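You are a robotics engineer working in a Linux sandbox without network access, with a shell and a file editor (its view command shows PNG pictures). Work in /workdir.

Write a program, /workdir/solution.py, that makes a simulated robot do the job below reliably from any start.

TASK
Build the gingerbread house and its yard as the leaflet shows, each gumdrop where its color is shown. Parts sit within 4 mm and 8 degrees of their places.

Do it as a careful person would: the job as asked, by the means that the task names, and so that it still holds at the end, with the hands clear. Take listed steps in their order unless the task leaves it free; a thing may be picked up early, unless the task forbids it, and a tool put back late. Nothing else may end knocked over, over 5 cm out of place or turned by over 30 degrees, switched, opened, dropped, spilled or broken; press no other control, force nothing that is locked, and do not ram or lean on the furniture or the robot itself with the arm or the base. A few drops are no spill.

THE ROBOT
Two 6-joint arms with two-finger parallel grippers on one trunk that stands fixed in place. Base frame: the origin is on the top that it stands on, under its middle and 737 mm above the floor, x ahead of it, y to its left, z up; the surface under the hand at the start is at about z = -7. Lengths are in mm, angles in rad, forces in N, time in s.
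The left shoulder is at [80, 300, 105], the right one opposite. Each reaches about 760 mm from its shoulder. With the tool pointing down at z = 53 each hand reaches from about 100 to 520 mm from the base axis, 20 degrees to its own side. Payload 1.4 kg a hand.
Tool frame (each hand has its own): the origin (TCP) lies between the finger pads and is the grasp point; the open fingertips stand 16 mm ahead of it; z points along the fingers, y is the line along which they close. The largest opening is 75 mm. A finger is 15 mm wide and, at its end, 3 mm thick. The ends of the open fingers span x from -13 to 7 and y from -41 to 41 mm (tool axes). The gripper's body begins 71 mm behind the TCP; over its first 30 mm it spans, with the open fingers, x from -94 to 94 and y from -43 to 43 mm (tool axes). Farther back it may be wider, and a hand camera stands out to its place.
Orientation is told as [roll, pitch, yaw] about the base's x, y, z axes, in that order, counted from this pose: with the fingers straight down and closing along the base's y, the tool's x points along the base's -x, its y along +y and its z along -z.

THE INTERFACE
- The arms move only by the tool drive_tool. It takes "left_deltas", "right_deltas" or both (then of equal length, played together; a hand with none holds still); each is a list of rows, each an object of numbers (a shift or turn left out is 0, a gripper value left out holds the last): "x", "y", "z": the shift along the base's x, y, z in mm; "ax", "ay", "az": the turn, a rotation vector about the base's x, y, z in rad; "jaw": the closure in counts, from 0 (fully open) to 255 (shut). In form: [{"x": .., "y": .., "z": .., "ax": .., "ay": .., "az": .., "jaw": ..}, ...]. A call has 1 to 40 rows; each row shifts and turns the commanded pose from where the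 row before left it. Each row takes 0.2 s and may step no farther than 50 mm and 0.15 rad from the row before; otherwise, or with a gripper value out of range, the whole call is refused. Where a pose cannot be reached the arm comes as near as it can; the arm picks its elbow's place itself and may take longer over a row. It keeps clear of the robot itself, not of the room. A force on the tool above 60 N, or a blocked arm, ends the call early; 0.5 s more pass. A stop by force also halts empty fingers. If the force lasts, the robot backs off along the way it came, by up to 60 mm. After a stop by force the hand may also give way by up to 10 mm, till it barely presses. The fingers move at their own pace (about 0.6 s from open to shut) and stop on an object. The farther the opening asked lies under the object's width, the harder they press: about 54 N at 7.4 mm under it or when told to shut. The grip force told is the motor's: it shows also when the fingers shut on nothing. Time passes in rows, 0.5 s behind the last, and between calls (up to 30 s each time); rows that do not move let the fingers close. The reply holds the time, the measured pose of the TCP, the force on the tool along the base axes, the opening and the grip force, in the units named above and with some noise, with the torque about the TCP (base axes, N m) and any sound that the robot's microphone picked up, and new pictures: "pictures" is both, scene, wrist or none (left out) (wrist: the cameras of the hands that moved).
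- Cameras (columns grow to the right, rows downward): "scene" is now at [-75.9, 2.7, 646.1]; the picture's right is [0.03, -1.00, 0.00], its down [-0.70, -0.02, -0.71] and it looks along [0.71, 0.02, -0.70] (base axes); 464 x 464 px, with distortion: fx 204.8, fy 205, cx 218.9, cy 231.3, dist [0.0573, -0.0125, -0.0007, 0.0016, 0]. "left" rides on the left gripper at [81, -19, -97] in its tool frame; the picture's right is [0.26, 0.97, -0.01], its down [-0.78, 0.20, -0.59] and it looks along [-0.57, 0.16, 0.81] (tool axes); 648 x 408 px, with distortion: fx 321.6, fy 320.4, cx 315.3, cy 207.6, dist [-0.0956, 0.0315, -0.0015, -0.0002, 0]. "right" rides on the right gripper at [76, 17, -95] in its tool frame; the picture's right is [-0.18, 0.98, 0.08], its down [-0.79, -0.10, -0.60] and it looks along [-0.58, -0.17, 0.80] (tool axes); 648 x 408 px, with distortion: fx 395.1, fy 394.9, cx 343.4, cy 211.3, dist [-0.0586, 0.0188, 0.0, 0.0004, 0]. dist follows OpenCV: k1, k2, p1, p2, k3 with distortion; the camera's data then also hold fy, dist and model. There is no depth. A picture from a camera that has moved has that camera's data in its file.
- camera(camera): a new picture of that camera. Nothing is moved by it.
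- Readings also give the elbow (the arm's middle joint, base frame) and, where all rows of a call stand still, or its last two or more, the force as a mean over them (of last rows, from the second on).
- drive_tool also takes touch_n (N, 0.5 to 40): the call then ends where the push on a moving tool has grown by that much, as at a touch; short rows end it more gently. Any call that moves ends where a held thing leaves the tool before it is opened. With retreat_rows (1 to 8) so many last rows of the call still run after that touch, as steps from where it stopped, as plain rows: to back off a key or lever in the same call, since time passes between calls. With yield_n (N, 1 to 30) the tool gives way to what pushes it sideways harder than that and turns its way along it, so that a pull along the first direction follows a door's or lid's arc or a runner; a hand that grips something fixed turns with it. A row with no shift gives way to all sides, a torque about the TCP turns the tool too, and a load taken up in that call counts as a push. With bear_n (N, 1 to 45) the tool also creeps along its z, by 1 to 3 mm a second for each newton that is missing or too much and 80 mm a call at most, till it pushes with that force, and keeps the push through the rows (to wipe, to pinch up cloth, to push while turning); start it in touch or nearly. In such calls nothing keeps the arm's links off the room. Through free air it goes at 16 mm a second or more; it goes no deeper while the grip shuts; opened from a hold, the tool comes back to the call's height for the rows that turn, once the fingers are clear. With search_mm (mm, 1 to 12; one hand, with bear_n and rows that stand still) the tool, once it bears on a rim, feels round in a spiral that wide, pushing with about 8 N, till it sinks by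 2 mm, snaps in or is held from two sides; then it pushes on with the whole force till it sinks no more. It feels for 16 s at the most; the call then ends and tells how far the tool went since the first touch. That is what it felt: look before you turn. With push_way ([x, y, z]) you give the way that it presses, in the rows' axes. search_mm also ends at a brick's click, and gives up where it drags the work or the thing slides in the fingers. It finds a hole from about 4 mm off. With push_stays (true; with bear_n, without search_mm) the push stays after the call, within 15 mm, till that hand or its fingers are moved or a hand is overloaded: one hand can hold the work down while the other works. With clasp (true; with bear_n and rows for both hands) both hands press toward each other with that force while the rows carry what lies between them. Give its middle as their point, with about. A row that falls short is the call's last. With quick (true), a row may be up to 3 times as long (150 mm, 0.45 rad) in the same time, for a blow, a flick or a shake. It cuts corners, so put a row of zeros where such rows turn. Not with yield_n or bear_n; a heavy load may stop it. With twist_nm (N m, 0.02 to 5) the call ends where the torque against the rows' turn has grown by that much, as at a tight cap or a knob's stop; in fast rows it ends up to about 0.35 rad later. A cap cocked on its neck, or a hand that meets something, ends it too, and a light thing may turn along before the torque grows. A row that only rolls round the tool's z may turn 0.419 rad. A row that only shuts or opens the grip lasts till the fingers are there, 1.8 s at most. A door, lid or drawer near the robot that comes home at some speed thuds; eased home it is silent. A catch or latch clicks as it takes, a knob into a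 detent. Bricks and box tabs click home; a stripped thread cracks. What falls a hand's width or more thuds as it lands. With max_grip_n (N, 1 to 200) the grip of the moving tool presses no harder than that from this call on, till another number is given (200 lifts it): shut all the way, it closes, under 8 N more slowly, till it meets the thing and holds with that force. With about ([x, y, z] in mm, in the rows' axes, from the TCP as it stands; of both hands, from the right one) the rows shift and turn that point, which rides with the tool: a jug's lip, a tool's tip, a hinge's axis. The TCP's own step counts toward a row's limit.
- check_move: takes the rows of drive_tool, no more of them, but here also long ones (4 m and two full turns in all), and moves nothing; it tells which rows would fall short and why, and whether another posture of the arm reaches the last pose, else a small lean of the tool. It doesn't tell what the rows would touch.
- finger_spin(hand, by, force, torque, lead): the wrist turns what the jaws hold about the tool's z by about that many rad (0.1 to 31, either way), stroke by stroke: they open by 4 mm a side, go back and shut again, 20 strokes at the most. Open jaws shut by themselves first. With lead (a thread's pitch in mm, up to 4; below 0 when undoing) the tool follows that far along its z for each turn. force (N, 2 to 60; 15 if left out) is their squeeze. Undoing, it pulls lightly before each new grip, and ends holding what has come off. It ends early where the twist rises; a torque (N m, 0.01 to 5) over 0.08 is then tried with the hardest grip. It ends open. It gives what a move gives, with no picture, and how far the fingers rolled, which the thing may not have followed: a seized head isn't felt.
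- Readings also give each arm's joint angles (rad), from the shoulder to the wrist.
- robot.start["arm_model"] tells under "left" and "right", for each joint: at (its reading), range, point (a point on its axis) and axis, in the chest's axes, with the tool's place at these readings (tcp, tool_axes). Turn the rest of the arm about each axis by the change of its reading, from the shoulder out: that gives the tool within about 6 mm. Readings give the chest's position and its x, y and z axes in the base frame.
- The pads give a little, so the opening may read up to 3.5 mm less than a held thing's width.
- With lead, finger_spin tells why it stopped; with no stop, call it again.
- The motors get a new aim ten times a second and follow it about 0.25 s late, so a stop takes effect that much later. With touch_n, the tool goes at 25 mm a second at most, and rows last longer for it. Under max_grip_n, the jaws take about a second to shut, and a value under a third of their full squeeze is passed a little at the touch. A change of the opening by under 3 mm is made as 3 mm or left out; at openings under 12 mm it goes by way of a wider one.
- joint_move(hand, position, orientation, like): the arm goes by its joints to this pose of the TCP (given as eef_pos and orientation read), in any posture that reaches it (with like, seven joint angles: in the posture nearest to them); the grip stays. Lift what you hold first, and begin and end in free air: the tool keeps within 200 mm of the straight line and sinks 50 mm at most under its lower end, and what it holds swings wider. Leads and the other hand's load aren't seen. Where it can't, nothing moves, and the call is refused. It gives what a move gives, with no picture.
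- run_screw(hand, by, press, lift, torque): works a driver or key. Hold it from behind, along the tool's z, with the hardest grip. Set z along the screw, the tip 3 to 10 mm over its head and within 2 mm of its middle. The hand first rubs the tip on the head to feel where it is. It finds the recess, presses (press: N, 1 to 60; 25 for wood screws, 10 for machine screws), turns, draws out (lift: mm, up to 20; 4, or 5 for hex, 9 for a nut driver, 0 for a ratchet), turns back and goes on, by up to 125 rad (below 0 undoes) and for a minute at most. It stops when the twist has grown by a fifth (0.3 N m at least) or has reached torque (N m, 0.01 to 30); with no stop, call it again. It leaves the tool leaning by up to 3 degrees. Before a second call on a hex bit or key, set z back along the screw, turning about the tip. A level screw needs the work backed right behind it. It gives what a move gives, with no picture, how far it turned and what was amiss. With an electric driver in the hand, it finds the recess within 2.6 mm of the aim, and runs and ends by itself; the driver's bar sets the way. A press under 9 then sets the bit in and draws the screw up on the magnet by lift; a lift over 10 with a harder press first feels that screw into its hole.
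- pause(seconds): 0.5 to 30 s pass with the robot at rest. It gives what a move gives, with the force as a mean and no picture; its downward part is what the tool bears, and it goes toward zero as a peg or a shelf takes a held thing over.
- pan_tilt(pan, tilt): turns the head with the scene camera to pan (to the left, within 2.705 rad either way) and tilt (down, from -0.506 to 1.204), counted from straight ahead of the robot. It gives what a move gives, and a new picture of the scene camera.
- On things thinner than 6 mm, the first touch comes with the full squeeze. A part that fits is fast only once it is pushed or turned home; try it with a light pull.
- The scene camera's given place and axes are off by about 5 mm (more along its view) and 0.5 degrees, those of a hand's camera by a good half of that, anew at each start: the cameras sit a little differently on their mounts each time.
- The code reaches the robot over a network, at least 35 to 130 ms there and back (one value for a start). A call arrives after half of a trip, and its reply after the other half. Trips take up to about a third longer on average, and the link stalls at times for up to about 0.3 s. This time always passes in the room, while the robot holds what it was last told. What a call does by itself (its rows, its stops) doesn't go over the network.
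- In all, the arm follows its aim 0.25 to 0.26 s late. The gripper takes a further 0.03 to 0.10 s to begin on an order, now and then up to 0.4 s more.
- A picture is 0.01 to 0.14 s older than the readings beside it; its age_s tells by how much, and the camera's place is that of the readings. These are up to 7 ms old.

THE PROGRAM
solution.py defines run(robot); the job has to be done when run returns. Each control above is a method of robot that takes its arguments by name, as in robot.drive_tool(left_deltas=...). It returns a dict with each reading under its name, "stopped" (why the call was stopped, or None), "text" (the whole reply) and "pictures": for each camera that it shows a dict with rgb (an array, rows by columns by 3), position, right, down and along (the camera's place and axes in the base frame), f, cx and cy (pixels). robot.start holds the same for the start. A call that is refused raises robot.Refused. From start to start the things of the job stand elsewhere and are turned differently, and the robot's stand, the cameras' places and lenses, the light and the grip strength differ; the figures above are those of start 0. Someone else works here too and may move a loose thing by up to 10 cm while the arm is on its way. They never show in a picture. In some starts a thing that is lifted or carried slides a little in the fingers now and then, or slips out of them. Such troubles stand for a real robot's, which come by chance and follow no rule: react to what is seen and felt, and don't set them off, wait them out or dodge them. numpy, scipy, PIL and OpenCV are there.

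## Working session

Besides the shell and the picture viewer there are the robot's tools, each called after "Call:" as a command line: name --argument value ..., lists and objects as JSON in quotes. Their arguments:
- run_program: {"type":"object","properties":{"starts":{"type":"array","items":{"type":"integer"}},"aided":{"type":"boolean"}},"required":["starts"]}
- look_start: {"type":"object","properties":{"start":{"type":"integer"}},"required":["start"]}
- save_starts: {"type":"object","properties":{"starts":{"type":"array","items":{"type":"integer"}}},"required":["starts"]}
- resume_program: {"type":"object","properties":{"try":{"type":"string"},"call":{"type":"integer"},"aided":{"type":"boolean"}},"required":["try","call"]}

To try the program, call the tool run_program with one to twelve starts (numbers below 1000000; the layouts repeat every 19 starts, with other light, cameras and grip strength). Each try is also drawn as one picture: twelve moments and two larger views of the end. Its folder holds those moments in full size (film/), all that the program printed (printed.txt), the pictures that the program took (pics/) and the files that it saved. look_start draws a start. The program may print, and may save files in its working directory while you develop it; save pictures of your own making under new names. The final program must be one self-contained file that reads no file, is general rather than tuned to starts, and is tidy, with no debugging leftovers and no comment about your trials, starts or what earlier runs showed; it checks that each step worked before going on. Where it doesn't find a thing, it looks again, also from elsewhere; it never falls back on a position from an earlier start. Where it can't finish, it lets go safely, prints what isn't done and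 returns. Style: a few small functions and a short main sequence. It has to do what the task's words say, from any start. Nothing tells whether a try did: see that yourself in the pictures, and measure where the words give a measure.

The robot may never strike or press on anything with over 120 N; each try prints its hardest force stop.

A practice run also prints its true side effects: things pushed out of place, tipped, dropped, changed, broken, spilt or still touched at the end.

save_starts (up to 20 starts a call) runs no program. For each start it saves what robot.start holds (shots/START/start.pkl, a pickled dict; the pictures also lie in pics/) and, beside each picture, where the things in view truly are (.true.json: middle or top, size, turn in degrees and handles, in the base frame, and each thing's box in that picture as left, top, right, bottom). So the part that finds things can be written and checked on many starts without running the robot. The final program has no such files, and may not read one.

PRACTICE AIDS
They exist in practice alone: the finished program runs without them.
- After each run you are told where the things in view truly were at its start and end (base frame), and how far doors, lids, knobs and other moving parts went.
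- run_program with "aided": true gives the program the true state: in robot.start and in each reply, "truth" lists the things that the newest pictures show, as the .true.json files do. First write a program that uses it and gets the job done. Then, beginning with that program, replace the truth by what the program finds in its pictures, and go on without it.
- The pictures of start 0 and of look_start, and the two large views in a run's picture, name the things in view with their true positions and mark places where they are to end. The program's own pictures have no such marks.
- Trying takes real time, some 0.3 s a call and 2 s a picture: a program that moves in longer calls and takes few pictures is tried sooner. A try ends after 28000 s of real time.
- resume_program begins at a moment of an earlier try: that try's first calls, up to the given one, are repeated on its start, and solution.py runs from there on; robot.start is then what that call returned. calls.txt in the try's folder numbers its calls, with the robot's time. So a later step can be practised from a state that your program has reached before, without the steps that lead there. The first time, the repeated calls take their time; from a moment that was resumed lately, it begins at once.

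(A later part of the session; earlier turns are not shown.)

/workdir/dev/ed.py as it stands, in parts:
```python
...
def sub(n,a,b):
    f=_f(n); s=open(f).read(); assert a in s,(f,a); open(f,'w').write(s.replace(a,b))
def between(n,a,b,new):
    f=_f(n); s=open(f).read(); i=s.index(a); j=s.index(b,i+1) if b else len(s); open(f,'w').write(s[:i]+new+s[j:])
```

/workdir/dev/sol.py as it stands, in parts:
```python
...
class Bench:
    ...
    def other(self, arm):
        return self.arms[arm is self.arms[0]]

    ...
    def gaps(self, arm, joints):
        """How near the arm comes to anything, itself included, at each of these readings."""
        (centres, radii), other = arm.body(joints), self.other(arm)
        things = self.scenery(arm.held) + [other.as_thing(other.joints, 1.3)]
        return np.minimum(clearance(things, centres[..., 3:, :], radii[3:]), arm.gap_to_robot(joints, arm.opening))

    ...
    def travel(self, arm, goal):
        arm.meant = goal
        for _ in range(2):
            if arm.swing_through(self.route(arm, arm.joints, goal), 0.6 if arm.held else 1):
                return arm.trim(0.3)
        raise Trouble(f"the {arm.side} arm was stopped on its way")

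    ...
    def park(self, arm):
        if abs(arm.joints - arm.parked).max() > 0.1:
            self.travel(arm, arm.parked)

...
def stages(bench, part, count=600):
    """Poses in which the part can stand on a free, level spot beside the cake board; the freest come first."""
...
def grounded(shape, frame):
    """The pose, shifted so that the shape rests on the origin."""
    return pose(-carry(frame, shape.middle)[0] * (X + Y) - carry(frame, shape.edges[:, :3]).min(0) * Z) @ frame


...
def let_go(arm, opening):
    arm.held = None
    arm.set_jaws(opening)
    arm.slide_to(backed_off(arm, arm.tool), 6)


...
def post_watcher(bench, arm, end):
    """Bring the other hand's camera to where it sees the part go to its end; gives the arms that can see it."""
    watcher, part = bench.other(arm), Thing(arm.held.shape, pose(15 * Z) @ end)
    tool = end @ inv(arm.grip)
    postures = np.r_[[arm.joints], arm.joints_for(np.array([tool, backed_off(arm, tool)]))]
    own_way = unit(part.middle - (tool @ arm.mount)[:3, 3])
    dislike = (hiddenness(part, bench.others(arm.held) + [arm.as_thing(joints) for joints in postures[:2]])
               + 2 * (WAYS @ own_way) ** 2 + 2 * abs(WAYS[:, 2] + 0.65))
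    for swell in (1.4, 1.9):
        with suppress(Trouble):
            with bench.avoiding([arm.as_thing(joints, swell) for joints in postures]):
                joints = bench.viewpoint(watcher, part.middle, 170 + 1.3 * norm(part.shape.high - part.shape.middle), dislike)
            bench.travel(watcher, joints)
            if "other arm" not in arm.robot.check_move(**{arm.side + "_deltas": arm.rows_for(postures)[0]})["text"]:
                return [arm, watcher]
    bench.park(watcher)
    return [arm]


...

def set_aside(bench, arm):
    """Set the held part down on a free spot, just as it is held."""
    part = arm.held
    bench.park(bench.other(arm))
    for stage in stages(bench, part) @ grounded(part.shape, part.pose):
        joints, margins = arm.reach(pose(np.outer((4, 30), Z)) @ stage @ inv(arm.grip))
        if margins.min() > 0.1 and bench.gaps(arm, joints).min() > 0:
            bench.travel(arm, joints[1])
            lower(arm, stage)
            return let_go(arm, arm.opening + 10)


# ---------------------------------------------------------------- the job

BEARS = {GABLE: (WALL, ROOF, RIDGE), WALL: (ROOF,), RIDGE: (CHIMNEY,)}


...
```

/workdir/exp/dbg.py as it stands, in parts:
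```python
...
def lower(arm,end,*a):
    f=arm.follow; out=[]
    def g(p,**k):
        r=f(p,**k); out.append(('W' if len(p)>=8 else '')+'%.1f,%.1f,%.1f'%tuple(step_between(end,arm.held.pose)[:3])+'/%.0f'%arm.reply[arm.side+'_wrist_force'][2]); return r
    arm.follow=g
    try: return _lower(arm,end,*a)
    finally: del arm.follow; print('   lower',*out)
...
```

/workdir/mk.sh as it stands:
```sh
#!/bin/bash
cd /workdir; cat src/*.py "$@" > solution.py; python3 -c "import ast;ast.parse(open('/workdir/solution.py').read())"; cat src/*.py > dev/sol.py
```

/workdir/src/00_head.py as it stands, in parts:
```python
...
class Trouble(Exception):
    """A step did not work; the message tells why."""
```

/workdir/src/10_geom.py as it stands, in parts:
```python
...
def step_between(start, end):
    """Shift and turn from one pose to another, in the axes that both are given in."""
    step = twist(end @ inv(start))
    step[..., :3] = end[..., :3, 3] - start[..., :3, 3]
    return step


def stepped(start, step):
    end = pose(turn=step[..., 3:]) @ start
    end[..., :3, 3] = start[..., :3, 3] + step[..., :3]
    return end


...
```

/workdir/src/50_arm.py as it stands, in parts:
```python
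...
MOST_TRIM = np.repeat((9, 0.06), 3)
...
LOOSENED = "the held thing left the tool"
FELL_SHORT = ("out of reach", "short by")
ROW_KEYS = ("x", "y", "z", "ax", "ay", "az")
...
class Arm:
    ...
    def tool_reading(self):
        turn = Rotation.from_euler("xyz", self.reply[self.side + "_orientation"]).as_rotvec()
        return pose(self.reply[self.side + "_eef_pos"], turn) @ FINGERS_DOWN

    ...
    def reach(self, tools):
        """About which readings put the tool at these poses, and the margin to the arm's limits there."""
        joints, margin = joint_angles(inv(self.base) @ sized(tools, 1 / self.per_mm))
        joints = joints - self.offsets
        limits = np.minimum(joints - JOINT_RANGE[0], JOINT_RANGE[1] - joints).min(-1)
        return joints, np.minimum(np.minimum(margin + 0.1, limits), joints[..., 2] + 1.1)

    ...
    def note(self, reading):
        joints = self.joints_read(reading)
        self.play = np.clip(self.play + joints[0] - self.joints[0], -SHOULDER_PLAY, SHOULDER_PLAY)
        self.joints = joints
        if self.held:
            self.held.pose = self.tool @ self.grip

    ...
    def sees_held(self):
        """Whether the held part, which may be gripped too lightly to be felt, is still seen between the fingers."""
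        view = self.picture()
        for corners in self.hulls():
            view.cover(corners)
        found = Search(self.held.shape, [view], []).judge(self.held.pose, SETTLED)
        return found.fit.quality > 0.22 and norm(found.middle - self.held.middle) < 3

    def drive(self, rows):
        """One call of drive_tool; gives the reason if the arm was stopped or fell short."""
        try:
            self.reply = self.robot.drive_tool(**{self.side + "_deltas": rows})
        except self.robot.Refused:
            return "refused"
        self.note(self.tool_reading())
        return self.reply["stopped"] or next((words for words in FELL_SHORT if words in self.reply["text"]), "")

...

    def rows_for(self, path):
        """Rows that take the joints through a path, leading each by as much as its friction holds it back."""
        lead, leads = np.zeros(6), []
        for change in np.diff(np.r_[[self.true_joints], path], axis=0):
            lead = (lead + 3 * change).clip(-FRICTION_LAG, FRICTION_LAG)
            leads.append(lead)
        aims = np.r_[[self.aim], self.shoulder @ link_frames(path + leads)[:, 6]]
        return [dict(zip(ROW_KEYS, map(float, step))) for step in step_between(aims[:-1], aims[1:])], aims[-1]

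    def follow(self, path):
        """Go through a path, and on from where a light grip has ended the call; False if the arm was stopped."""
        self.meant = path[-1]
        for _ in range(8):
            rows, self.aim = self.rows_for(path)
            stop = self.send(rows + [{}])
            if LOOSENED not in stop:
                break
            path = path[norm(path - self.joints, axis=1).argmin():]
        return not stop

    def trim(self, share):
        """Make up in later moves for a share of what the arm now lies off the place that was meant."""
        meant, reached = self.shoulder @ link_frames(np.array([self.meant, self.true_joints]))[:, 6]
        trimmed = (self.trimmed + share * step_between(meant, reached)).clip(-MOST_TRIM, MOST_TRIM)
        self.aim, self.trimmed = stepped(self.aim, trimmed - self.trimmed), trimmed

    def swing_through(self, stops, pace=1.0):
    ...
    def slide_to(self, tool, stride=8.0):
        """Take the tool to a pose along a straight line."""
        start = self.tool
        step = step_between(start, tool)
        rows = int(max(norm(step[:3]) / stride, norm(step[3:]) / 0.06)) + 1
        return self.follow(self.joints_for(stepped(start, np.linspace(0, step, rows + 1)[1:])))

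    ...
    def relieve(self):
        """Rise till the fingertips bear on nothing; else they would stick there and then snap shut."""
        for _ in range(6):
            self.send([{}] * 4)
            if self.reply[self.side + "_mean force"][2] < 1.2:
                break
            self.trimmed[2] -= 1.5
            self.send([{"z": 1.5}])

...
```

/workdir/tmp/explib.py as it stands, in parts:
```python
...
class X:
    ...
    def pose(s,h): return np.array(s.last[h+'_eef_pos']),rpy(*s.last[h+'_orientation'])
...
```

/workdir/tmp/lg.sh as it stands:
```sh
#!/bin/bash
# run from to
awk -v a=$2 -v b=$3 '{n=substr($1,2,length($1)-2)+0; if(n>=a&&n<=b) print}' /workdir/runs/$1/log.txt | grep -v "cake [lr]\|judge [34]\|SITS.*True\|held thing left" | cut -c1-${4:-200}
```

```bash
cd /workdir && bash tmp/lg.sh 053_start222 311 800 200 | grep -v "held 2\|held 1" | head -90; grep -n "STOP" runs/053_start222/log.txt | head -20 | cut -c1-300
```

```text
[311]    lower -0.0,-0.9,39.2/0 W0.5,0.0,39.7/-1 0.2,1.1,42.7/-0 W2.2,1.1,42.9/0 0.4,0.7,44.5/-0
[332] INSPECT wall [-194.4  108.2   12.4] moved 4.2 tilt 0 q0.58 m0.54
[332]   PLAN right cost 1.5 to [ 28.8 -38.9   0. ] hold [-0.  -4.5 59.7] tilts 20 20
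[340]    judge 1 (0.2 1.1 0.0 | 0.0 -0.0 -0.1) q0.62 m0.30
[352]    grip True w5.8 5.1/8.4 5.1/13.3
[385]    lower 0.7,-0.6,70.0/0 -0.2,0.8,66.8/0 0.3,-0.4,63.3/-0 -0.8,-0.2,59.7/-0 0.2,-0.1,57.2/-0 -0.6,-0.2,53.7/0 0.3,-0.6,50.7/-0 -1.5,-0.9,46.1/-1 0.6,-0.0,42.6/-0 -0.8,0.1,38.8/0 0.1,-0.1,35.2/-0
[389]    judge 2 (-0.5 -0.3 -0.3 | -0.9 0.0 0.1) q0.63 m0.43
[397] INSPECT wall [ 21.4 228.6  23.5] moved 57.3 tilt 0 q0.60 m0.61
[399] INSPECT wall [ 21.2 228.7  23.6] moved 0.3 tilt 0 q0.60 m0.55
[399]   PLAN left cost 1.3 to [28.8 38.9  0. ] hold [-0.  -3.6 67.6] tilts 10 10
[410]    judge 1 (-0.8 -0.3 -0.0 | 0.0 -0.0 0.2) q0.69 m0.52
[432]    grip True w5.8 5.1/9.5
[521] Trying again: the wall doesn't go into its place.
[528]    lower 0.3,-0.5,38.1/-0 W0.4,-0.1,36.9/0 0.7,0.1,39.8/-0 W1.2,0.1,39.0/0 0.4,-0.2,40.9/-0
[549] INSPECT wall [ -1.6 287.6  22.6] moved 14.3 tilt 0 q0.65 m0.67
[549]   PLAN left cost 2.0 to [28.8 38.9  0. ] hold [-0.   4.5 59.7] tilts 20 20
[560]    judge 1 (-1.1 0.6 0.0 | 0.0 0.0 -0.0) q0.62 m0.48
[584]    grip True w5.8 5.1/8.8 5.1/13.7
[673] Trying again: the wall doesn't go into its place.
[680]    lower -0.6,0.2,39.7/-1 W1.0,0.3,39.2/-1 0.4,0.3,41.9/-0 W1.3,0.3,41.4/-0 -0.1,0.3,43.7/-0
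[701] INSPECT wall [-17.8 303.4  23.5] moved 16.1 tilt 0 q0.63 m0.63
[703] INSPECT wall [-17.8 303.5  23.2] moved 0.4 tilt 0 q0.63 m0.57
[703]   PLAN left cost 0.4 to [140.3  15.4  -8. ] hold [-0.  -4.5 59.7] tilts 20 20
[714]    judge 1 (-0.4 0.0 -0.0 | 0.0 0.0 -0.2) q0.62 m0.49
[736]    grip True w5.8 5.1/9.1
[766] Trying again: the left hand doesn't get to its place.
[768]   STOP left None ['left hand out of reach, approached as far as the arm can: row 1 (row 1: joint 4 at its end (1 is at the shoulder); short by 6.0 mm and 0.0 rad)']
[777]    lower -0.4,1.2,27.1/0 -0.3,1.2,22.7/-1 -0.5,1.1,19.3/-0 -0.3,0.7,15.1/-1 -0.1,1.3,10.8/0 0.3,0.1,6.8/0 -0.1,0.7,2.4/-1 0.3,-0.2,1.3/2
[798] INSPECT wall [-173.7  118.7   11.8] moved 1.8 tilt 0 q0.63 m0.47
[798]   PLAN left cost 2.8 to [28.8 38.9  0. ] hold [-0.   6.1 64.2] tilts 40 40
29:[198]   STOP left stopped in row 4 (left hand): the held thing left the tool; the commanded pose is now the measured one ['stopped in row 4 (left hand): the held thing left the tool; the commanded pose is now the measured one']
133:[768]   STOP left None ['left hand out of reach, approached as far as the arm can: row 1 (row 1: joint 4 at its end (1 is at the shoulder); short by 6.0 mm and 0.0 rad)']
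```

```bash
cd /workdir && cat src/00_head* src/10_geom*; cat dev/ed.py
```

```text
"""Build the gingerbread house and its yard with two arms and their hand cameras.

Everything is reckoned in the cake board's frame (mm): the origin is the middle of the icing,
x points away from the robot, y to the left and z up. The icing beads serve as the target on
which the arms are calibrated. Parts are found and measured by fitting their shapes to pictures.
"""
import itertools
from contextlib import contextmanager, suppress
from functools import cached_property
from types import SimpleNamespace

import cv2
import numpy as np
from numpy.linalg import inv, norm
from scipy.linalg import block_diag
from scipy.spatial import KDTree
from scipy.spatial.distance import cdist
from scipy.spatial.transform import Rotation

X, Y, Z = np.eye(3)
RANDOM = np.random.default_rng(0)


class Trouble(Exception):
    """A step did not work; the message tells why."""


# ---------------------------------------------------------------- geometry

def pose(shift=(0, 0, 0), turn=(0, 0, 0)):
    """4x4 poses from shifts and rotation vectors; leading axes are broadcast."""
    shift, turn = np.broadcast_arrays(np.array(shift, float), np.array(turn, float))
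    out = np.tile(np.eye(4), shift.shape[:-1] + (1, 1))
    out[..., :3, :3] = Rotation.from_rotvec(turn.reshape(-1, 3).copy()).as_matrix().reshape(turn.shape + (3,))
    out[..., :3, 3] = shift
    return out


def turned(axis, angle):
    """Poses turned about a unit axis by each of the angles."""
    cross, angle = np.pad(np.cross(np.eye(3), axis), (0, 1)), np.asarray(angle)[..., None, None]
    return np.eye(4) + np.sin(angle) * cross + (1 - np.cos(angle)) * (cross @ cross)


def sized(frames, factor):
    """The same poses with their shifts multiplied by a factor."""
    frames = np.array(frames)
    frames[..., :3, 3] *= factor
    return frames


def twist(frame):
    """Shift and rotation vector of poses, as six numbers each."""
    turn = Rotation.from_matrix(frame[..., :3, :3].reshape(-1, 3, 3)).as_rotvec()
    return np.concatenate([frame[..., :3, 3], turn.reshape(frame.shape[:-2] + (3,))], -1)


def step_between(start, end):
    """Shift and turn from one pose to another, in the axes that both are given in."""
    step = twist(end @ inv(start))
    step[..., :3] = end[..., :3, 3] - start[..., :3, 3]
    return step


def stepped(start, step):
    end = pose(turn=step[..., 3:]) @ start
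    end[..., :3, 3] = start[..., :3, 3] + step[..., :3]
    return end


def carry(frame, points):
    """Points given in a frame (or in each of many), told in the frame's parent."""
    return np.atleast_2d(points) @ np.swapaxes(frame[..., :3, :3], -1, -2).copy() + frame[..., None, :3, 3]


def unit(vectors):
    return vectors / (norm(vectors, axis=-1, keepdims=True) + 1e-12)


def grid(*axes):
    """All combinations of the given values, one to a row."""
    return np.stack(np.meshgrid(*axes, indexing="ij"), -1).reshape(-1, len(axes)).astype(float)


def sample(image, pixels):
    """The image's values at pixel positions of any array shape."""
    count = pixels.size // 2
    padded = np.zeros((count // 1024 + 1, 1024, 2), np.float32)
    padded.reshape(-1, 2)[:count].reshape(pixels.shape)[:] = pixels
    values = cv2.remap(image, padded, None, cv2.INTER_LINEAR, borderMode=cv2.BORDER_REPLICATE)
    return values.reshape((-1,) + image.shape[2:])[:count].reshape(pixels.shape[:-1] + image.shape[2:])


def solve(slopes, wanted, weights, sigma):
    """Weighted least squares with a prior of zero +- sigma; gives the answer and its information."""
    information = slopes.T @ (slopes * weights[:, None])
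    prior = np.diag(np.asarray(sigma, float) ** -2)
    return np.linalg.solve(information + prior, slopes.T @ (weights * wanted)), information


def cheapest(costs, surcharge):
    """Index and value of the least cost plus surcharge; the surcharge is reckoned only where it can matter."""
    order, best, least = np.argsort(costs), None, np.inf
    for chunk in np.array_split(order, len(order) // 48 + 1):
        chunk = chunk[costs[chunk] < least]
        if not len(chunk):
            break
        totals = costs[chunk] + surcharge(chunk)
        if totals.min() < least:
            best, least = chunk[totals.argmin()], totals.min()
    return best, least


def barred(condition):
    return np.where(condition, np.inf, 0.0)


# ---------------------------------------------------------------- arm kinematics

AXES = np.array([Z, Y, Y, Y, X, Z])
LINKS = np.array([[20, 0, 0], [0, 0, 264], [245, 0, 60], [0, 0, -74], [0, 0, 0], [-44, 0, -166.3]])
LINK_POSES = pose(LINKS)
JOINT_RANGE = np.array([[-1.7, -1.535, -1.535, -3.1, -1.535, -2.059], [1.7, 2.059, 1.483, -0.035, 1.535, 2.059]])
FINGERS_DOWN = pose(turn=np.pi * Y)
HAND_MASS_CENTRE = np.array([[-43.0, 0, -131]])
SAG_PER_LEVER = np.array([0, 2.4e-5, 4e-6, 5.2e-5, 1.8e-5, 0])
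WRIST_PLAY = np.array([0, 0, 0, 0.0026, 0.0033, 0])
SHOULDER_PLAY = 0.0021
FRICTION_LAG = np.array([0.0018 + SHOULDER_PLAY, 0.0035, 0.0022, 0.0016, 0.0023, 0.0022])


def link_frames(joints):
    """The six joint frames and the tool frame, seen from the shoulder."""
    frame, frames = np.eye(4), []
    for i in range(6):
        frames.append(frame @ turned(AXES[i], joints[..., i]))
        frame = frames[-1] @ LINK_POSES[i]
    return np.stack(frames + [frame @ FINGERS_DOWN], -3)


def joint_angles(tool):
    """Joint angles for tool poses seen from the shoulder, and the margin to the arm's limits."""
    hand = tool @ FINGERS_DOWN @ pose(-LINKS[5])
    x, y, z = np.moveaxis(hand[..., :3, 3], -1, 0)
    swing = np.arctan2(y, x)
    wrist = turned(Z, -swing) @ hand
    pitch = np.arctan2(wrist[..., 0, 2], wrist[..., 2, 2])
    side, roll = -np.arcsin(np.clip(wrist[..., 1, 2], -1, 1)), np.arctan2(wrist[..., 1, 0], wrist[..., 1, 1])
    out, up = np.hypot(x, y) - LINKS[0, 0] - LINKS[3, 2] * np.sin(pitch), z - LINKS[3, 2] * np.cos(pitch)
    upper, fore = norm(LINKS[1]), norm(LINKS[2])
    stretch = (out ** 2 + up ** 2 - upper ** 2 - fore ** 2) / (2 * upper * fore)
    fold = np.arccos(np.clip(stretch, -1, 1))
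    lift = np.arctan2(out, up) - np.arctan2(fore * np.sin(fold), upper + fore * np.cos(fold))
    elbow = fold - np.arctan2(LINKS[2, 0], LINKS[2, 2])
    joints = np.stack([swing, lift, elbow, pitch - lift - elbow, side, roll], -1)
    margin = np.minimum(joints - JOINT_RANGE[0], JOINT_RANGE[1] - joints).min(-1)
    return joints, np.minimum(margin, 0.98 - stretch)


def sag(joints):
    """How far the hand's weight turns each joint beyond its reading."""
    frames = link_frames(joints)
    arms = carry(frames[..., 6, :, :], HAND_MASS_CENTRE) - frames[..., :6, :3, 3]
    levers = (np.cross(arms, -Z) * np.einsum("...ijk,ik->...ij", frames[..., :6, :3, :3], AXES)).sum(-1)
    return SAG_PER_LEVER * levers + WRIST_PLAY * np.tanh(levers / 7.5)


import glob
def _f(n): return n if '/' in n else glob.glob(f'/workdir/src/{n}*')[0]
def sub(n,a,b):
    f=_f(n); s=open(f).read(); assert a in s,(f,a); open(f,'w').write(s.replace(a,b))
def between(n,a,b,new):
    f=_f(n); s=open(f).read(); i=s.index(a); j=s.index(b,i+1) if b else len(s); open(f,'w').write(s[:i]+new+s[j:])
```

```bash
cd /workdir && cp -r src old/src_053 && PYTHONPATH=dev python3 - <<'E'
from ed import *
between('50','    def drive(self, rows):','    def rows_for(','''    def rezero(self):
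        """Reckon further moves from the measured pose."""
        self.aim, self.trimmed = self.tool_reading(), np.zeros(6)

    def drive(self, rows):
        """One call of drive_tool; gives the reason if the arm was stopped or fell short."""
        try:
            self.reply = self.robot.drive_tool(**{self.side + "_deltas": rows})
        except self.robot.Refused:
            return "refused"
        self.note(self.tool_reading())
        for row in rows:
            self.aim = stepped(self.aim, np.array([row.get(key, 0.0) for key in ROW_KEYS]))
        stop = self.reply["stopped"] or next((words for words in FELL_SHORT if words in self.reply["text"]), "")
        if stop:
            self.rezero()
        return stop

    def send(self, rows):
        """Play any number of rows while watching the load; gives the reason if they were cut short."""
        for first in range(0, len(rows), 40):
            before = self.opening
            stop = self.drive(rows[first:first + 40])
            shut = LOOSENED in stop and self.grip_force > 30 and self.opening < before - 0.3
            if self.held and (shut or self.grip_force < 0.4 and not self.sees_held()):
                part, self.held = self.held, None
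                raise Trouble(f"the {part.shape.name} slipped out of the fingers")
            if stop:
                return stop
        return ""

''')
sub('50','for step in step_between(aims[:-1], aims[1:])], aims[-1]','for step in step_between(aims[:-1], aims[1:])]')
sub('50','''            rows, self.aim = self.rows_for(path)
            stop = self.send(rows + [{}])
''','''            stop = self.send(self.rows_for(path) + [{}])
''')
sub('50','''        trimmed = (self.trimmed + share * step_between(meant, reached)).clip(-MOST_TRIM, MOST_TRIM)
        self.aim, self.trimmed = stepped(self.aim, trimmed - self.trimmed), trimmed
''','''        self.set_trim((self.trimmed + share * step_between(meant, reached)).clip(-MOST_TRIM, MOST_TRIM))
''')
sub('50','''    def trim(self, share):''','''    def set_trim(self, trimmed):
        self.aim, self.trimmed = stepped(self.aim, trimmed - self.trimmed), trimmed

    def trim(self, share):''')
sub('50','''            self.trimmed[2] -= 1.5
''','''            self.set_trim(self.trimmed - (0, 0, 1.5, 0, 0, 0))
''')
sub('80','arm.rows_for(postures)[0]}','arm.rows_for(postures)}')
between('80','def set_aside(',None,'''def set_aside(bench, arm):
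    """Set the held part down on a free spot, just as it is held."""
    part, tries = arm.held, 0
    bench.park(bench.other(arm))
    for stage in stages(bench, part) @ grounded(part.shape, part.pose):
        tools = pose(np.outer((4, 30), Z)) @ stage @ inv(arm.grip)
        joints, margins = arm.reach(tools)
        if margins.min() > 0.1 and bench.gaps(arm, joints).min() > 0:
            bench.travel(arm, joints[1])
            tries += 1
            if lower(arm, stage) or tries == 3:
                return let_go(arm, arm.opening + 10)
            arm.slide_to(tools[1])


''')
sub('90','''                set_aside(bench, arm)
            bench.park(arm)
''','''                set_aside(bench, arm)
            bench.park(arm)
            arm.rezero()
''')
E
grep -n "rows_for\|\.aim\b\|trimmed" src/*.py | cut -c1-170; ./mk.sh exp/dbg.py; cat src/65_survey*
```

```text
src/50_arm.py:42:        self.aim = self.tool_reading()
src/50_arm.py:43:        self.joints = self.meant = self.joints_read(self.aim)
src/50_arm.py:44:        self.play, self.trimmed = 0.0, np.zeros(6)
src/50_arm.py:45:        self.given_mount = inv(self.aim) @ View(robot.start["pictures"][side]).reading
src/50_arm.py:180:        self.aim, self.trimmed = self.tool_reading(), np.zeros(6)
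src/50_arm.py:190:            self.aim = stepped(self.aim, np.array([row.get(key, 0.0) for key in ROW_KEYS]))
src/50_arm.py:209:    def rows_for(self, path):
src/50_arm.py:215:        aims = np.r_[[self.aim], self.shoulder @ link_frames(path + leads)[:, 6]]
src/50_arm.py:222:            stop = self.send(self.rows_for(path) + [{}])
src/50_arm.py:228:    def set_trim(self, trimmed):
src/50_arm.py:229:        self.aim, self.trimmed = stepped(self.aim, trimmed - self.trimmed), trimmed
src/50_arm.py:234:        self.set_trim((self.trimmed + share * step_between(meant, reached)).clip(-MOST_TRIM, MOST_TRIM))
src/50_arm.py:270:            self.set_trim(self.trimmed - (0, 0, 1.5, 0, 0, 0))
src/80_handle.py:93:            if "other arm" not in arm.robot.check_move(**{arm.side + "_deltas": arm.rows_for(postures)})["text"]:
# ---------------------------------------------------------------- getting to know the bench

# The hand's pitch, lean and roll, and the camera's least distance from the cake board.
CALIBRATION_POSES = ((-0.2, 0, 0, 310), (-0.5, 0, 0.3, 290), (-0.45, -0.45, 1.4, 270), (-0.5, 0.45, -1.4, 270),
                     (-0.3, 0.3, -0.7, 190), (-0.1, 0, 0, 190), (-0.4, -0.2, 0.9, 190), (-0.5, -0.1, -1.7, 190),
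                     (-0.5, 0.1, 1.7, 190))
AREA = np.array([(-290, -600, TABLE_Z), (300, 530, 125)])
FLOOR = grid(np.arange(-240, 271, 25), np.arange(-575, 501, 25), [5])
FLOOR = FLOOR[(FLOOR[:, 0] < 220) | (abs(FLOOR[:, 1]) > 240)]
NEAR_BOARD = np.where((abs(FLOOR - (10, -25, 0)) <= (200, 475, 5)).all(1), 1, 0.1)


def learn_colours(arm, views):
    """Take the camera's colour cast from the icing, and then the tones of the wood and of the table."""
    def seen(height):
        points = grid(np.arange(-170, 171, 7), np.arange(-480, 481, 7), [height])
        points = points[ground(points) == height]
        return np.vstack([sample(view.log, view.pixels(points[view.shows(points)])) for view in views])

    icing = seen(0)
    arm.cast = np.median(icing - icing.mean(1, keepdims=True), 0)
    arm.backdrop = [np.median(tones_of(seen(height) - arm.cast), 0) for height in (WOOD_Z, TABLE_Z)]


def calibrate_arm(bench, arm):
    """Look at the cake board's beads in many postures, and fit the arm's errors to what is seen."""
    ahead, views = unit(-arm.base[:3, 3] * (X + Y)), []
    for index, (pitch, lean, roll, nearest) in enumerate(CALIBRATION_POSES):
        turn = turned(Z, np.arctan2(ahead[1], ahead[0])) @ turned(Y, pitch) @ turned(X, lean) @ turned(Z, roll) @ FINGERS_DOWN
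        point = -10 * X if nearest > 200 else -45 * X + 40 * np.cross(Z, ahead) * (-1) ** index
        reaches = np.outer(np.arange(nearest, 500, 10), unit(Z - 0.2 * Y))
        joints, margin = arm.reach(pose(point - carry(turn @ arm.mount, reaches)) @ turn)
        usable = (margin > 0.03) & (bench.gaps(arm, joints) > 24)
        if usable.any():
            bench.travel(arm, joints[usable.argmax()])
            views.append(bench.picture(arm))
            fit = locate_camera(views[-1], [], BEAD_SEARCHES[len(arm.sightings) > 3:], [6] * 3 + [0.06] * 3, views[-1].pose)
            if fit.quality > 0.4:
                arm.add_sighting(views[-1], fit.information)
                calibrate(bench.arms)
    bench.park(arm)
    if len(arm.sightings) < 4:
        raise Trouble(f"the {arm.side} camera can't make out the cake board")
    learn_colours(arm, views)


def fresh_slant(point, views):
    """A cost for each way of looking at a point, low for slanting ways from which it hasn't been seen."""
    earlier = [unit(point - view.eye) for view in views if view.shows(point[None])[0]]
    return 2 * abs(WAYS[:, 2] + 0.8) + sum(np.exp(5 * (WAYS @ way - 1)) for way in earlier)


def hiddenness(thing, others):
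    """A cost for each way of looking at a thing, low where much of it shows."""
    skin = thing.shape.skin[:40]
    points = np.tile(carry(thing.pose, skin[:, :3]), (len(WAYS), 1))
    shown = ((-WAYS @ thing.pose[:3, :3] @ skin[:, 3:6].T).clip(0) * skin[:, 6]).ravel()
    for other in others:
        rows = np.flatnonzero(shown)
        shown[rows] *= ~other.hides(points[rows], points[rows] - 200 * WAYS[rows // len(skin)])
    areas = shown.reshape(len(WAYS), -1).sum(1)
    return -np.log(areas / (areas.max() + 1e-6) + 0.05)


def located(bench, view):
    """The view, with its pose corrected by as much of the cake board as it shows."""
    if locate_camera(view, bench.parts, BEAD_SEARCHES[2:], [1] * 3 + [0.003] * 3, view.pose).quality > 0.4:
        view.slack = 0.5
    return view


def overview(bench, point, views):
    """A picture of the cake board round a point on it, from outside."""
    return bench.look(bench.nearest_arm(point), point, 250, fresh_slant(point, views) + WAYS @ point / 100)


def follow_cake(bench, side):
    """Look from one side whether the cake board has slid, and go by its new place if the other side shows that too."""
    starts, shifts = pose(*np.hsplit(grid(*[np.arange(-24, 25, 8)] * 2, [0], [0], [0], (-0.07, 0, 0.07)), 2)), []
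    for point in grid([-60], (70 * side, -70 * side), [20]):
        quality, shift = cake_shift(overview(bench, point, []), bench.parts, starts)
        if quality < 0.4 or norm(shift * np.repeat((1, 100), 3)) < 2:
            return
        shifts.append(shift)
    bench.rebase(pose(*np.split(np.mean(shifts, 0), 2)))


def look_at(bench, thing, others, views, arm=None):
    """One more picture of a thing, from a side that the views haven't shown."""
    distance = 150 + 1.3 * norm(thing.shape.high - thing.shape.middle)
    dislike = fresh_slant(thing.middle, views) + hiddenness(thing, others + bench.fixtures[1:3])
    return bench.look(arm or bench.nearest_arm(thing.middle), thing.middle, distance, dislike)


def explore(bench, views, interest):
    """One more picture of that part of the floor which is of interest and has been seen least."""
    seen = sum(view.shows(FLOOR, bench.parts) * ramp(norm(FLOOR - view.eye, axis=1), 520, 380) for view in views)
    point = FLOOR[(np.exp(-(cdist(FLOOR, FLOOR) / 110) ** 2) @ (interest * 0.3 ** seen)).argmax()]
    return bench.look(bench.nearest_arm(point), point, 300, fresh_slant(point, views) - 0.4 * abs(WAYS[:, 0]))


def best_find(search, loose):
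    """The best of up to three searches over the whole area; the last one may take any pose."""
    finds = []
    while len(finds) < 3 and not any(thing.sure for thing in finds):
        finds.append(search.within(*AREA, loose and len(finds) == 2))
    return max(finds, key=lambda thing: (thing.sure, thing.merit))


def find_parts(bench, interest, looks):
    """Look round for the parts of the kit that aren't known; weak finds are made anew as more views come in."""
    known, views, doubtful = list(bench.parts), [], []
    for attempt in range(5):
        for thing in doubtful[:3]:
            with suppress(Trouble):
                views.append(look_at(bench, thing, bench.others(thing), views))
        for _ in range(looks if attempt == 0 else 2):
            with suppress(Trouble):
                views.append(explore(bench, views, interest))
        bench.parts, doubtful = [part for part in bench.parts if part in known or part.sure and part.fit.quality > 0.5], []
        for index, kind in enumerate(KIT):
            if sum(part.shape is kind for part in bench.parts) == KIT[:index].count(kind):
                thing = best_find(Search(kind, views, bench.parts), attempt > 0)
                if thing.recognised:
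                    bench.parts.append(thing)
                if not thing.sure or thing.fit.quality < 0.44 - 0.04 * attempt:
                    doubtful.append(thing)
        if not doubtful:
            break


def refind(part, views, others, reach):
    """The best fit for a part in new views, within a reach of where it was."""
    search = Search(part.shape, views, others)
    corners = carry(part.pose, part.shape.skin[:200, :3])
    box = corners.min(0) - reach, corners.max(0) + reach
    best = max(search.judge(part.pose, RESTING), search.within(*box), key=lambda thing: thing.merit)
    best = search.polish(best)
    loose = search.judge(best.pose, LOOSE) if best.sure else search.within(*box, loose=True)
    tilted = loose.pose[2, :3] @ best.pose[2, :3] < np.cos(0.06)
    return loose if tilted and loose.merit > best.merit + 0.03 else best


def fallen(bench, part):
    """Where a part that was lost in the air has likely come down."""
    frames = pose(np.outer(np.arange(0, 600, 4), -Z)) @ part.pose
    index = (clearance(bench.scenery(part), carry(frames, part.shape.skin[:400, :3]), 0) < 6).argmax()
    return frames[index]


def inspect(bench, part):
    """Measure a part from close by; False if it isn't there."""
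    others, views, part.pose = bench.others(part), [], fallen(bench, part)
    for count in (2, 1, 1):
        for _ in range(count):
            views.append(located(bench, look_at(bench, part, others, views)))
        found = refind(part, views, others, 30)
        moved = norm(found.middle - part.middle)
        if found.recognised or found.likely and moved < 4:
            part.pose = found.pose
        if found.sure and moved < 15 or not found.likely and count == 1:
            break
    return part.pose is found.pose


def look_again(bench, part):
    """Search for a part that has gone from its place, near by at first."""
    bench.parts.remove(part)
    with bench.avoiding([Thing(Block(AREA[0], (*AREA[1, :2], part.shape.high[2] + WOOD_Z)))]):
        find_parts(bench, 0.01 + np.exp(-(norm((FLOOR - part.middle)[:, :2], axis=1) / 110) ** 2), 3)


def read_leaflet(bench):
    """The colours of the gumdrops' places, as the leaflet's view from above shows them."""
    hues = {RED: 0.35, YELLOW: 1.35, GREEN: 2.2, PURPLE: -0.6}
    spots = carry(LEAFLET, grid([0], np.arange(-190, 0, 0.5), np.arange(10, 70, 0.5)))
    middle, views = spots.mean(0), []
    for _ in range(5):
        views.append(bench.look(bench.nearest_arm(middle), middle, 230, fresh_slant(middle, views) - 2 * WAYS @ LEAFLET[:3, 0]))
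        view = views[-1]
        red, green, blue = np.exp(sample(view.log, view.pixels(spots)) - view.cast).T * view.shows(spots)
        chroma = cv2.blur(np.c_[red - green, green - blue].reshape(380, 120, 2), (5, 5)) @ (1, 1j)
        dots = {colour: np.float32(abs(chroma) * ramp(abs(np.angle(chroma * np.exp(-1j * hue))), 0.75, 0.25))
                for colour, hue in hues.items()}
        places = np.int32((0.59 * (GUMDROPS_AT - GUMDROPS_AT.mean(0))).round())
        scores = {order: np.min([np.roll(cv2.dilate(dots[colour], np.ones((5, 5))), -place, (1, 0))
                                 for colour, place in zip(order, places)], 0).max() for order in itertools.permutations(hues)}
        second, best = sorted(scores, key=scores.get)[-2:]
        if scores[best] > 1.4 * scores[second] + 4:
            return best
    raise Trouble("can't read the gumdrops' colours in the leaflet")


def survey(bench):
    """Calibrate the arms and find the parts."""
    for arm in bench.arms:
        arm.swing_through([arm.joints + (0, -0.35, 0.1, -0.15, 0, 0), arm.parked])
        arm.set_jaws(4)
    with bench.avoiding([Thing(Block(low, high)) for low, high in STOCK]):
        for arm in bench.arms:
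            calibrate_arm(bench, arm)
            bench.fixtures += arm.stand()
        find_parts(bench, NEAR_BOARD, 12)
```

Call:
run_program --starts '[222,301,302,303,305,307]'

```text
start 222: the program ran to its end; ended at 1787 s after 971 calls; force stops 0; side effects: none; picture: runs/054_start222/film.png
truly, at the start (base frame, mm): gingerbread gable middle [352.0, 226.0, 61.0], turned 87.0 degrees; gingerbread wall middle [241.0, 229.0, 40.0], turned 101.0 degrees; gingerbread fence middle [358.0, 357.0, 24.0], turned 87.0 degrees; gingerbread tree middle [247.0, 365.0, 43.0], turned 92.0 degrees; gingerbread roof middle [211.0, -210.0, 27.0], turned 97.0 degrees; gingerbread gable middle [397.0, 212.0, 61.0], turned 105.0 degrees; gingerbread wall middle [302.0, 226.0, 40.0], turned 83.0 degrees; gingerbread fence middle [445.0, 347.0, 24.0], turned 103.0 degrees; gingerbread tree middle [293.0, 360.0, 43.0], turned 92.0 degrees; gingerbread roof middle [291.0, -228.0, 27.0], turned 96.0 degrees; chocolate ridge middle [369.0, -219.0, 22.0], turned -93.0 degrees; red gumdrop middle [401.0, -300.0, 18.0], turned 47.0 degrees; green gumdrop middle [359.0, -306.0, 18.0], turned -16.0 degrees; yellow gumdrop middle [354.0, -360.0, 18.0], turned 67.0 degrees; purple gumdrop middle [157.0, -228.0, 18.0], turned -77.0 degrees; gingerbread house leaflet middle [580.0, 31.0, 124.0], turned -95.0 degrees
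truly, at the end (base frame, mm): gingerbread gable middle [260.0, 6.0, 69.0], turned 87.0 degrees; gingerbread wall middle [301.0, 42.0, 48.0], turned 177.0 degrees; gingerbread fence middle [189.0, 86.0, 32.0], turned 87.0 degrees; gingerbread tree middle [295.0, -93.0, 50.0], turned -93.0 degrees; gingerbread roof middle [302.0, 42.0, 97.0], turned 177.0 degrees; gingerbread gable middle [339.0, 3.0, 69.0], turned 87.0 degrees; gingerbread wall middle [298.0, -33.0, 48.0], turned 177.0 degrees; gingerbread fence middle [182.0, -68.0, 32.0], turned -93.0 degrees; gingerbread tree middle [304.0, 101.0, 50.0], turned -93.0 degrees; gingerbread roof middle [299.0, -33.0, 97.0], turned 177.0 degrees; chocolate ridge middle [300.0, 4.0, 114.0], turned 177.0 degrees; wafer chimney middle [300.0, 5.0, 128.0], turned -162.0 degrees; red gumdrop middle [226.0, 26.0, 26.0], turned -49.0 degrees; yellow gumdrop middle [190.0, 28.0, 26.0], turned -95.0 degrees; purple gumdrop middle [188.0, -8.0, 26.0], turned 94.0 degrees; marzipan pumpkin middle [226.0, -69.0, 29.0], turned 85.0 degrees
[971] The house and its yard are built.

start 301: the program ran to its end; ended at 1949 s after 1010 calls; force stops 0; side effects: none; picture: runs/054_start301/film.png
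truly, at the start (base frame, mm): gingerbread gable middle [380.0, 245.0, 63.0], turned 96.0 degrees; gingerbread wall middle [246.0, 231.0, 41.0], turned 96.0 degrees; gingerbread fence middle [386.0, 370.0, 25.0], turned 91.0 degrees; gingerbread tree middle [250.0, 351.0, 44.0], turned 82.0 degrees; gingerbread roof middle [295.0, -214.0, 27.0], turned 101.0 degrees; gingerbread gable middle [429.0, 239.0, 63.0], turned 114.0 degrees; gingerbread wall middle [313.0, 238.0, 41.0], turned 96.0 degrees; gingerbread fence middle [415.0, 404.0, 25.0], turned 102.0 degrees; gingerbread tree middle [281.0, 363.0, 44.0], turned 87.0 degrees; gingerbread roof middle [390.0, -205.0, 27.0], turned 91.0 degrees; chocolate ridge middle [468.0, -207.0, 22.0], turned -84.0 degrees; wafer chimney middle [544.0, -308.0, 30.0], turned 170.0 degrees; red gumdrop middle [514.0, -107.0, 19.0], turned -128.0 degrees; green gumdrop middle [276.0, -351.0, 19.0], turned -88.0 degrees; purple gumdrop middle [396.0, -431.0, 7.0], turned -130.0 degrees; marzipan pumpkin middle [566.0, -212.0, 11.0], turned 168.0 degrees
truly, at the end (base frame, mm): gingerbread gable middle [321.0, 6.0, 71.0], turned 96.0 degrees; gingerbread wall middle [357.0, 48.0, 49.0], turned -174.0 degrees; gingerbread fence middle [236.0, 77.0, 33.0], turned 96.0 degrees; gingerbread tree middle [352.0, 110.0, 52.0], turned -84.0 degrees; gingerbread roof middle [365.0, -29.0, 100.0], turned 6.0 degrees; gingerbread gable middle [402.0, 14.0, 71.0], turned 96.0 degrees; gingerbread wall middle [365.0, -29.0, 49.0], turned -174.0 degrees; gingerbread fence middle [253.0, -81.0, 33.0], turned -84.0 degrees; gingerbread tree middle [372.0, -90.0, 52.0], turned -84.0 degrees; gingerbread roof middle [359.0, 49.0, 100.0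], turned -174.0 degrees; chocolate ridge middle [362.0, 10.0, 118.0], turned -174.0 degrees; wafer chimney middle [362.0, 10.0, 132.0], turned -136.0 degrees; red gumdrop middle [283.0, 21.0, 26.0], turned 119.0 degrees; green gumdrop middle [286.0, -17.0, 28.0], turned -161.0 degrees; yellow gumdrop middle [247.0, 18.0, 26.0], turned 18.0 degrees; purple gumdrop middle [250.0, -21.0, 26.0], turned 86.0 degrees
[572] Trying again: the right arm has no free way.
[1010] The house and its yard are built.

start 302: the program ran to its end; ended at 1699 s after 969 calls; force stops 0; side effects: none; picture: runs/054_start302/film.png
truly, at the start (base frame, mm): gingerbread gable middle [390.0, 181.0, 55.0], turned -90.0 degrees; gingerbread wall middle [274.0, 180.0, 34.0], turned -87.0 degrees; gingerbread fence middle [393.0, 323.0, 18.0], turned -92.0 degrees; gingerbread tree middle [276.0, 311.0, 37.0], turned 94.0 degrees; gingerbread roof middle [236.0, -267.0, 21.0], turned 90.0 degrees; gingerbread gable middle [455.0, 180.0, 55.0], turned -90.0 degrees; gingerbread wall middle [325.0, 182.0, 34.0], turned 89.0 degrees; gingerbread fence middle [476.0, 307.0, 18.0], turned 93.0 degrees; gingerbread tree middle [327.0, 313.0, 37.0], turned 89.0 degrees; gingerbread roof middle [330.0, -258.0, 21.0], turned -87.0 degrees; chocolate ridge middle [424.0, -247.0, 16.0], turned 96.0 degrees; red gumdrop middle [464.0, -402.0, 12.0], turned -99.0 degrees; green gumdrop middle [380.0, -329.0, 12.0], turned 63.0 degrees; yellow gumdrop middle [457.0, -452.0, 12.0], turned -92.0 degrees; purple gumdrop middle [485.0, -252.0, 12.0], turned 65.0 degrees; marzipan pumpkin middle [403.0, -374.0, 16.0], turned -23.0 degrees
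truly, at the end (base frame, mm): gingerbread gable middle [383.0, -41.0, 63.0], turned -91.0 degrees; gingerbread wall middle [345.0, -3.0, 42.0], turned -1.0 degrees; gingerbread fence middle [231.0, 37.0, 26.0], turned -91.0 degrees; gingerbread tree middle [343.0, -137.0, 45.0], turned 89.0 degrees; gingerbread roof middle [342.0, -78.0, 91.0], turned -1.0 degrees; gingerbread gable middle [305.0, -39.0, 63.0], turned -91.0 degrees; gingerbread wall middle [343.0, -77.0, 42.0], turned -1.0 degrees; gingerbread fence middle [229.0, -116.0, 26.0], turned 89.0 degrees; gingerbread tree middle [346.0, 56.0, 45.0], turned -91.0 degrees; gingerbread roof middle [345.0, -2.0, 91.0], turned -1.0 degrees; chocolate ridge middle [343.0, -40.0, 108.0], turned -1.0 degrees; wafer chimney middle [344.0, -39.0, 121.0], turned -32.0 degrees; red gumdrop middle [269.0, -22.0, 20.0], turned -5.0 degrees; green gumdrop middle [269.0, -58.0, 20.0], turned -40.0 degrees; yellow gumdrop middle [234.0, -21.0, 20.0], turned 128.0 degrees; purple gumdrop middle [234.0, -58.0, 20.0], turned -77.0 degrees
[969] The house and its yard are built.

start 303: the program ran to its end; ended at 1842 s after 986 calls; force stops 0; side effects: none; picture: runs/054_start303/film.png
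truly, at the start (base frame, mm): gingerbread gable middle [399.0, 197.0, 55.0], turned 94.0 degrees; gingerbread wall middle [265.0, 187.0, 34.0], turned 94.0 degrees; gingerbread fence middle [371.0, 337.0, 17.0], turned 87.0 degrees; gingerbread tree middle [277.0, 325.0, 36.0], turned 87.0 degrees; gingerbread roof middle [299.0, -279.0, 20.0], turned 111.0 degrees; gingerbread gable middle [447.0, 200.0, 55.0], turned 91.0 degrees; gingerbread wall middle [346.0, 196.0, 34.0], turned 90.0 degrees; gingerbread fence middle [479.0, 331.0, 17.0], turned -99.0 degrees; gingerbread tree middle [323.0, 326.0, 36.0], turned 90.0 degrees; gingerbread roof middle [397.0, -267.0, 20.0], turned 88.0 degrees; chocolate ridge middle [468.0, -254.0, 15.0], turned 94.0 degrees; red gumdrop middle [512.0, -321.0, 11.0], turned 155.0 degrees; green gumdrop middle [500.0, -247.0, 11.0], turned 57.0 degrees; yellow gumdrop middle [263.0, -376.0, 11.0], turned -10.0 degrees; purple gumdrop middle [243.0, -278.0, 11.0], turned -92.0 degrees; iced cake board middle [343.0, -38.0, 10.0], turned -86.0 degrees
truly, at the end (base frame, mm): gingerbread gable middle [411.0, -32.0, 63.0], turned 94.0 degrees; gingerbread wall middle [369.0, 3.0, 41.0], turned -176.0 degrees; gingerbread fence middle [249.0, 35.0, 25.0], turned 94.0 degrees; gingerbread tree middle [379.0, -136.0, 44.0], turned 94.0 degrees; gingerbread roof middle [373.0, -74.0, 92.0], turned 4.0 degrees; gingerbread gable middle [331.0, -38.0, 63.0], turned 94.0 degrees; gingerbread wall middle [374.0, -74.0, 41.0], turned 4.0 degrees; gingerbread fence middle [260.0, -121.0, 25.0], turned 94.0 degrees; gingerbread tree middle [364.0, 64.0, 44.0], turned -86.0 degrees; gingerbread roof middle [370.0, 4.0, 92.0], turned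 -176.0 degrees; chocolate ridge middle [372.0, -35.0, 110.0], turned 4.0 degrees; wafer chimney middle [373.0, -34.0, 123.0], turned -76.0 degrees; red gumdrop middle [293.0, -22.0, 19.0], turned -168.0 degrees; green gumdrop middle [296.0, -60.0, 19.0], turned -55.0 degrees; yellow gumdrop middle [257.0, -24.0, 19.0], turned 111.0 degrees; purple gumdrop middle [260.0, -62.0, 19.0], turned 98.0 degrees
[605] Trying again: the right arm has no free way.
[915] Trying again: the left arm has no free way.
[986] The house and its yard are built.

start 305: the program ran to its end; ended at 1788 s after 953 calls; force stops 0; side effects: none; picture: runs/054_start305/film.png
truly, at the start (base frame, mm): gingerbread gable middle [362.0, 262.0, 58.0], turned 89.0 degrees; gingerbread wall middle [203.0, 265.0, 36.0], turned 86.0 degrees; gingerbread fence middle [365.0, 402.0, 19.0], turned 87.0 degrees; gingerbread roof middle [222.0, -194.0, 21.0], turned 82.0 degrees; gingerbread gable middle [411.0, 241.0, 58.0], turned 84.0 degrees; gingerbread wall middle [293.0, 264.0, 36.0], turned 89.0 degrees; gingerbread fence middle [434.0, 382.0, 19.0], turned 89.0 degrees; gingerbread roof middle [301.0, -223.0, 21.0], turned 89.0 degrees; chocolate ridge middle [400.0, -203.0, 16.0], turned -129.0 degrees; wafer chimney middle [463.0, -243.0, 24.0], turned -76.0 degrees; green gumdrop middle [462.0, -337.0, 12.0], turned 150.0 degrees; yellow gumdrop middle [153.0, -206.0, 12.0], turned 3.0 degrees; purple gumdrop middle [276.0, -380.0, 12.0], turned -44.0 degrees; marzipan pumpkin middle [403.0, -407.0, 16.0], turned 63.0 degrees; pastry work board middle [318.0, 24.0, 3.0], turned -91.0 degrees; iced cake board middle [283.0, 25.0, 11.0], turned -91.0 degrees
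truly, at the end (base frame, mm): gingerbread gable middle [272.0, 26.0, 66.0], turned 89.0 degrees; gingerbread wall middle [314.0, 64.0, 44.0], turned 179.0 degrees; gingerbread fence middle [194.0, 109.0, 27.0], turned -91.0 degrees; gingerbread tree middle [312.0, -79.0, 47.0], turned -91.0 degrees; gingerbread roof middle [315.0, 65.0, 96.0], turned 179.0 degrees; gingerbread gable middle [355.0, 24.0, 66.0], turned 89.0 degrees; gingerbread wall middle [313.0, -16.0, 44.0], turned 179.0 degrees; gingerbread fence middle [191.0, -55.0, 27.0], turned -91.0 degrees; gingerbread tree middle [316.0, 128.0, 47.0], turned -91.0 degrees; gingerbread roof middle [314.0, -16.0, 96.0], turned 179.0 degrees; chocolate ridge middle [314.0, 26.0, 115.0], turned 179.0 degrees; wafer chimney middle [315.0, 26.0, 129.0], turned -19.0 degrees; red gumdrop middle [234.0, 45.0, 20.0], turned -59.0 degrees; green gumdrop middle [233.0, 5.0, 20.0], turned 56.0 degrees; yellow gumdrop middle [196.0, 47.0, 20.0], turned 146.0 degrees; purple gumdrop middle [196.0, 7.0, 20.0], turned 93.0 degrees
[953] The house and its yard are built.

start 307: the program ran to its end; ended at 1998 s after 1041 calls; force stops 0; side effects: none; picture: runs/054_start307/film.png
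truly, at the start (base frame, mm): gingerbread gable middle [369.0, 129.0, 59.0], turned 74.0 degrees; gingerbread wall middle [257.0, 138.0, 36.0], turned 85.0 degrees; gingerbread fence middle [407.0, 273.0, 20.0], turned 86.0 degrees; gingerbread tree middle [250.0, 285.0, 39.0], turned 99.0 degrees; gingerbread roof middle [219.0, -345.0, 22.0], turned 84.0 degrees; gingerbread gable middle [464.0, 121.0, 59.0], turned 85.0 degrees; gingerbread wall middle [326.0, 132.0, 36.0], turned 85.0 degrees; gingerbread fence middle [451.0, 272.0, 20.0], turned 97.0 degrees; gingerbread tree middle [314.0, 253.0, 39.0], turned 97.0 degrees; gingerbread roof middle [297.0, -351.0, 22.0], turned 86.0 degrees; chocolate ridge middle [383.0, -327.0, 17.0], turned 74.0 degrees; wafer chimney middle [161.0, -491.0, 25.0], turned 3.0 degrees; red gumdrop middle [158.0, -461.0, 13.0], turned -49.0 degrees; purple gumdrop middle [420.0, -482.0, 13.0], turned -32.0 degrees; pastry work board middle [336.0, -107.0, 4.0], turned -95.0 degrees; iced cake board middle [301.0, -104.0, 12.0], turned -95.0 degrees
truly, at the end (base frame, mm): gingerbread gable middle [373.0, -110.0, 67.0], turned 85.0 degrees; gingerbread wall middle [335.0, -67.0, 44.0], turned -5.0 degrees; gingerbread fence middle [217.0, -15.0, 27.0], turned -95.0 degrees; gingerbread tree middle [323.0, -210.0, 47.0], turned 85.0 degrees; gingerbread roof middle [326.0, -147.0, 97.0], turned 175.0 degrees; gingerbread gable middle [290.0, -103.0, 67.0], turned 85.0 degrees; gingerbread wall middle [328.0, -146.0, 44.0], turned -5.0 degrees; gingerbread fence middle [203.0, -177.0, 27.0], turned -95.0 degrees; gingerbread tree middle [340.0, -4.0, 47.0], turned 85.0 degrees; gingerbread roof middle [334.0, -66.0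, 97.0], turned 175.0 degrees; chocolate ridge middle [330.0, -107.0, 115.0], turned -5.0 degrees; wafer chimney middle [331.0, -107.0, 129.0], turned 120.0 degrees; red gumdrop middle [253.0, -80.0, 21.0], turned 73.0 degrees; green gumdrop middle [250.0, -120.0, 21.0], turned -178.0 degrees; yellow gumdrop middle [216.0, -78.0, 21.0], turned 82.0 degrees; purple gumdrop middle [212.0, -118.0, 21.0], turned 130.0 degrees
[1041] The house and its yard are built.
```

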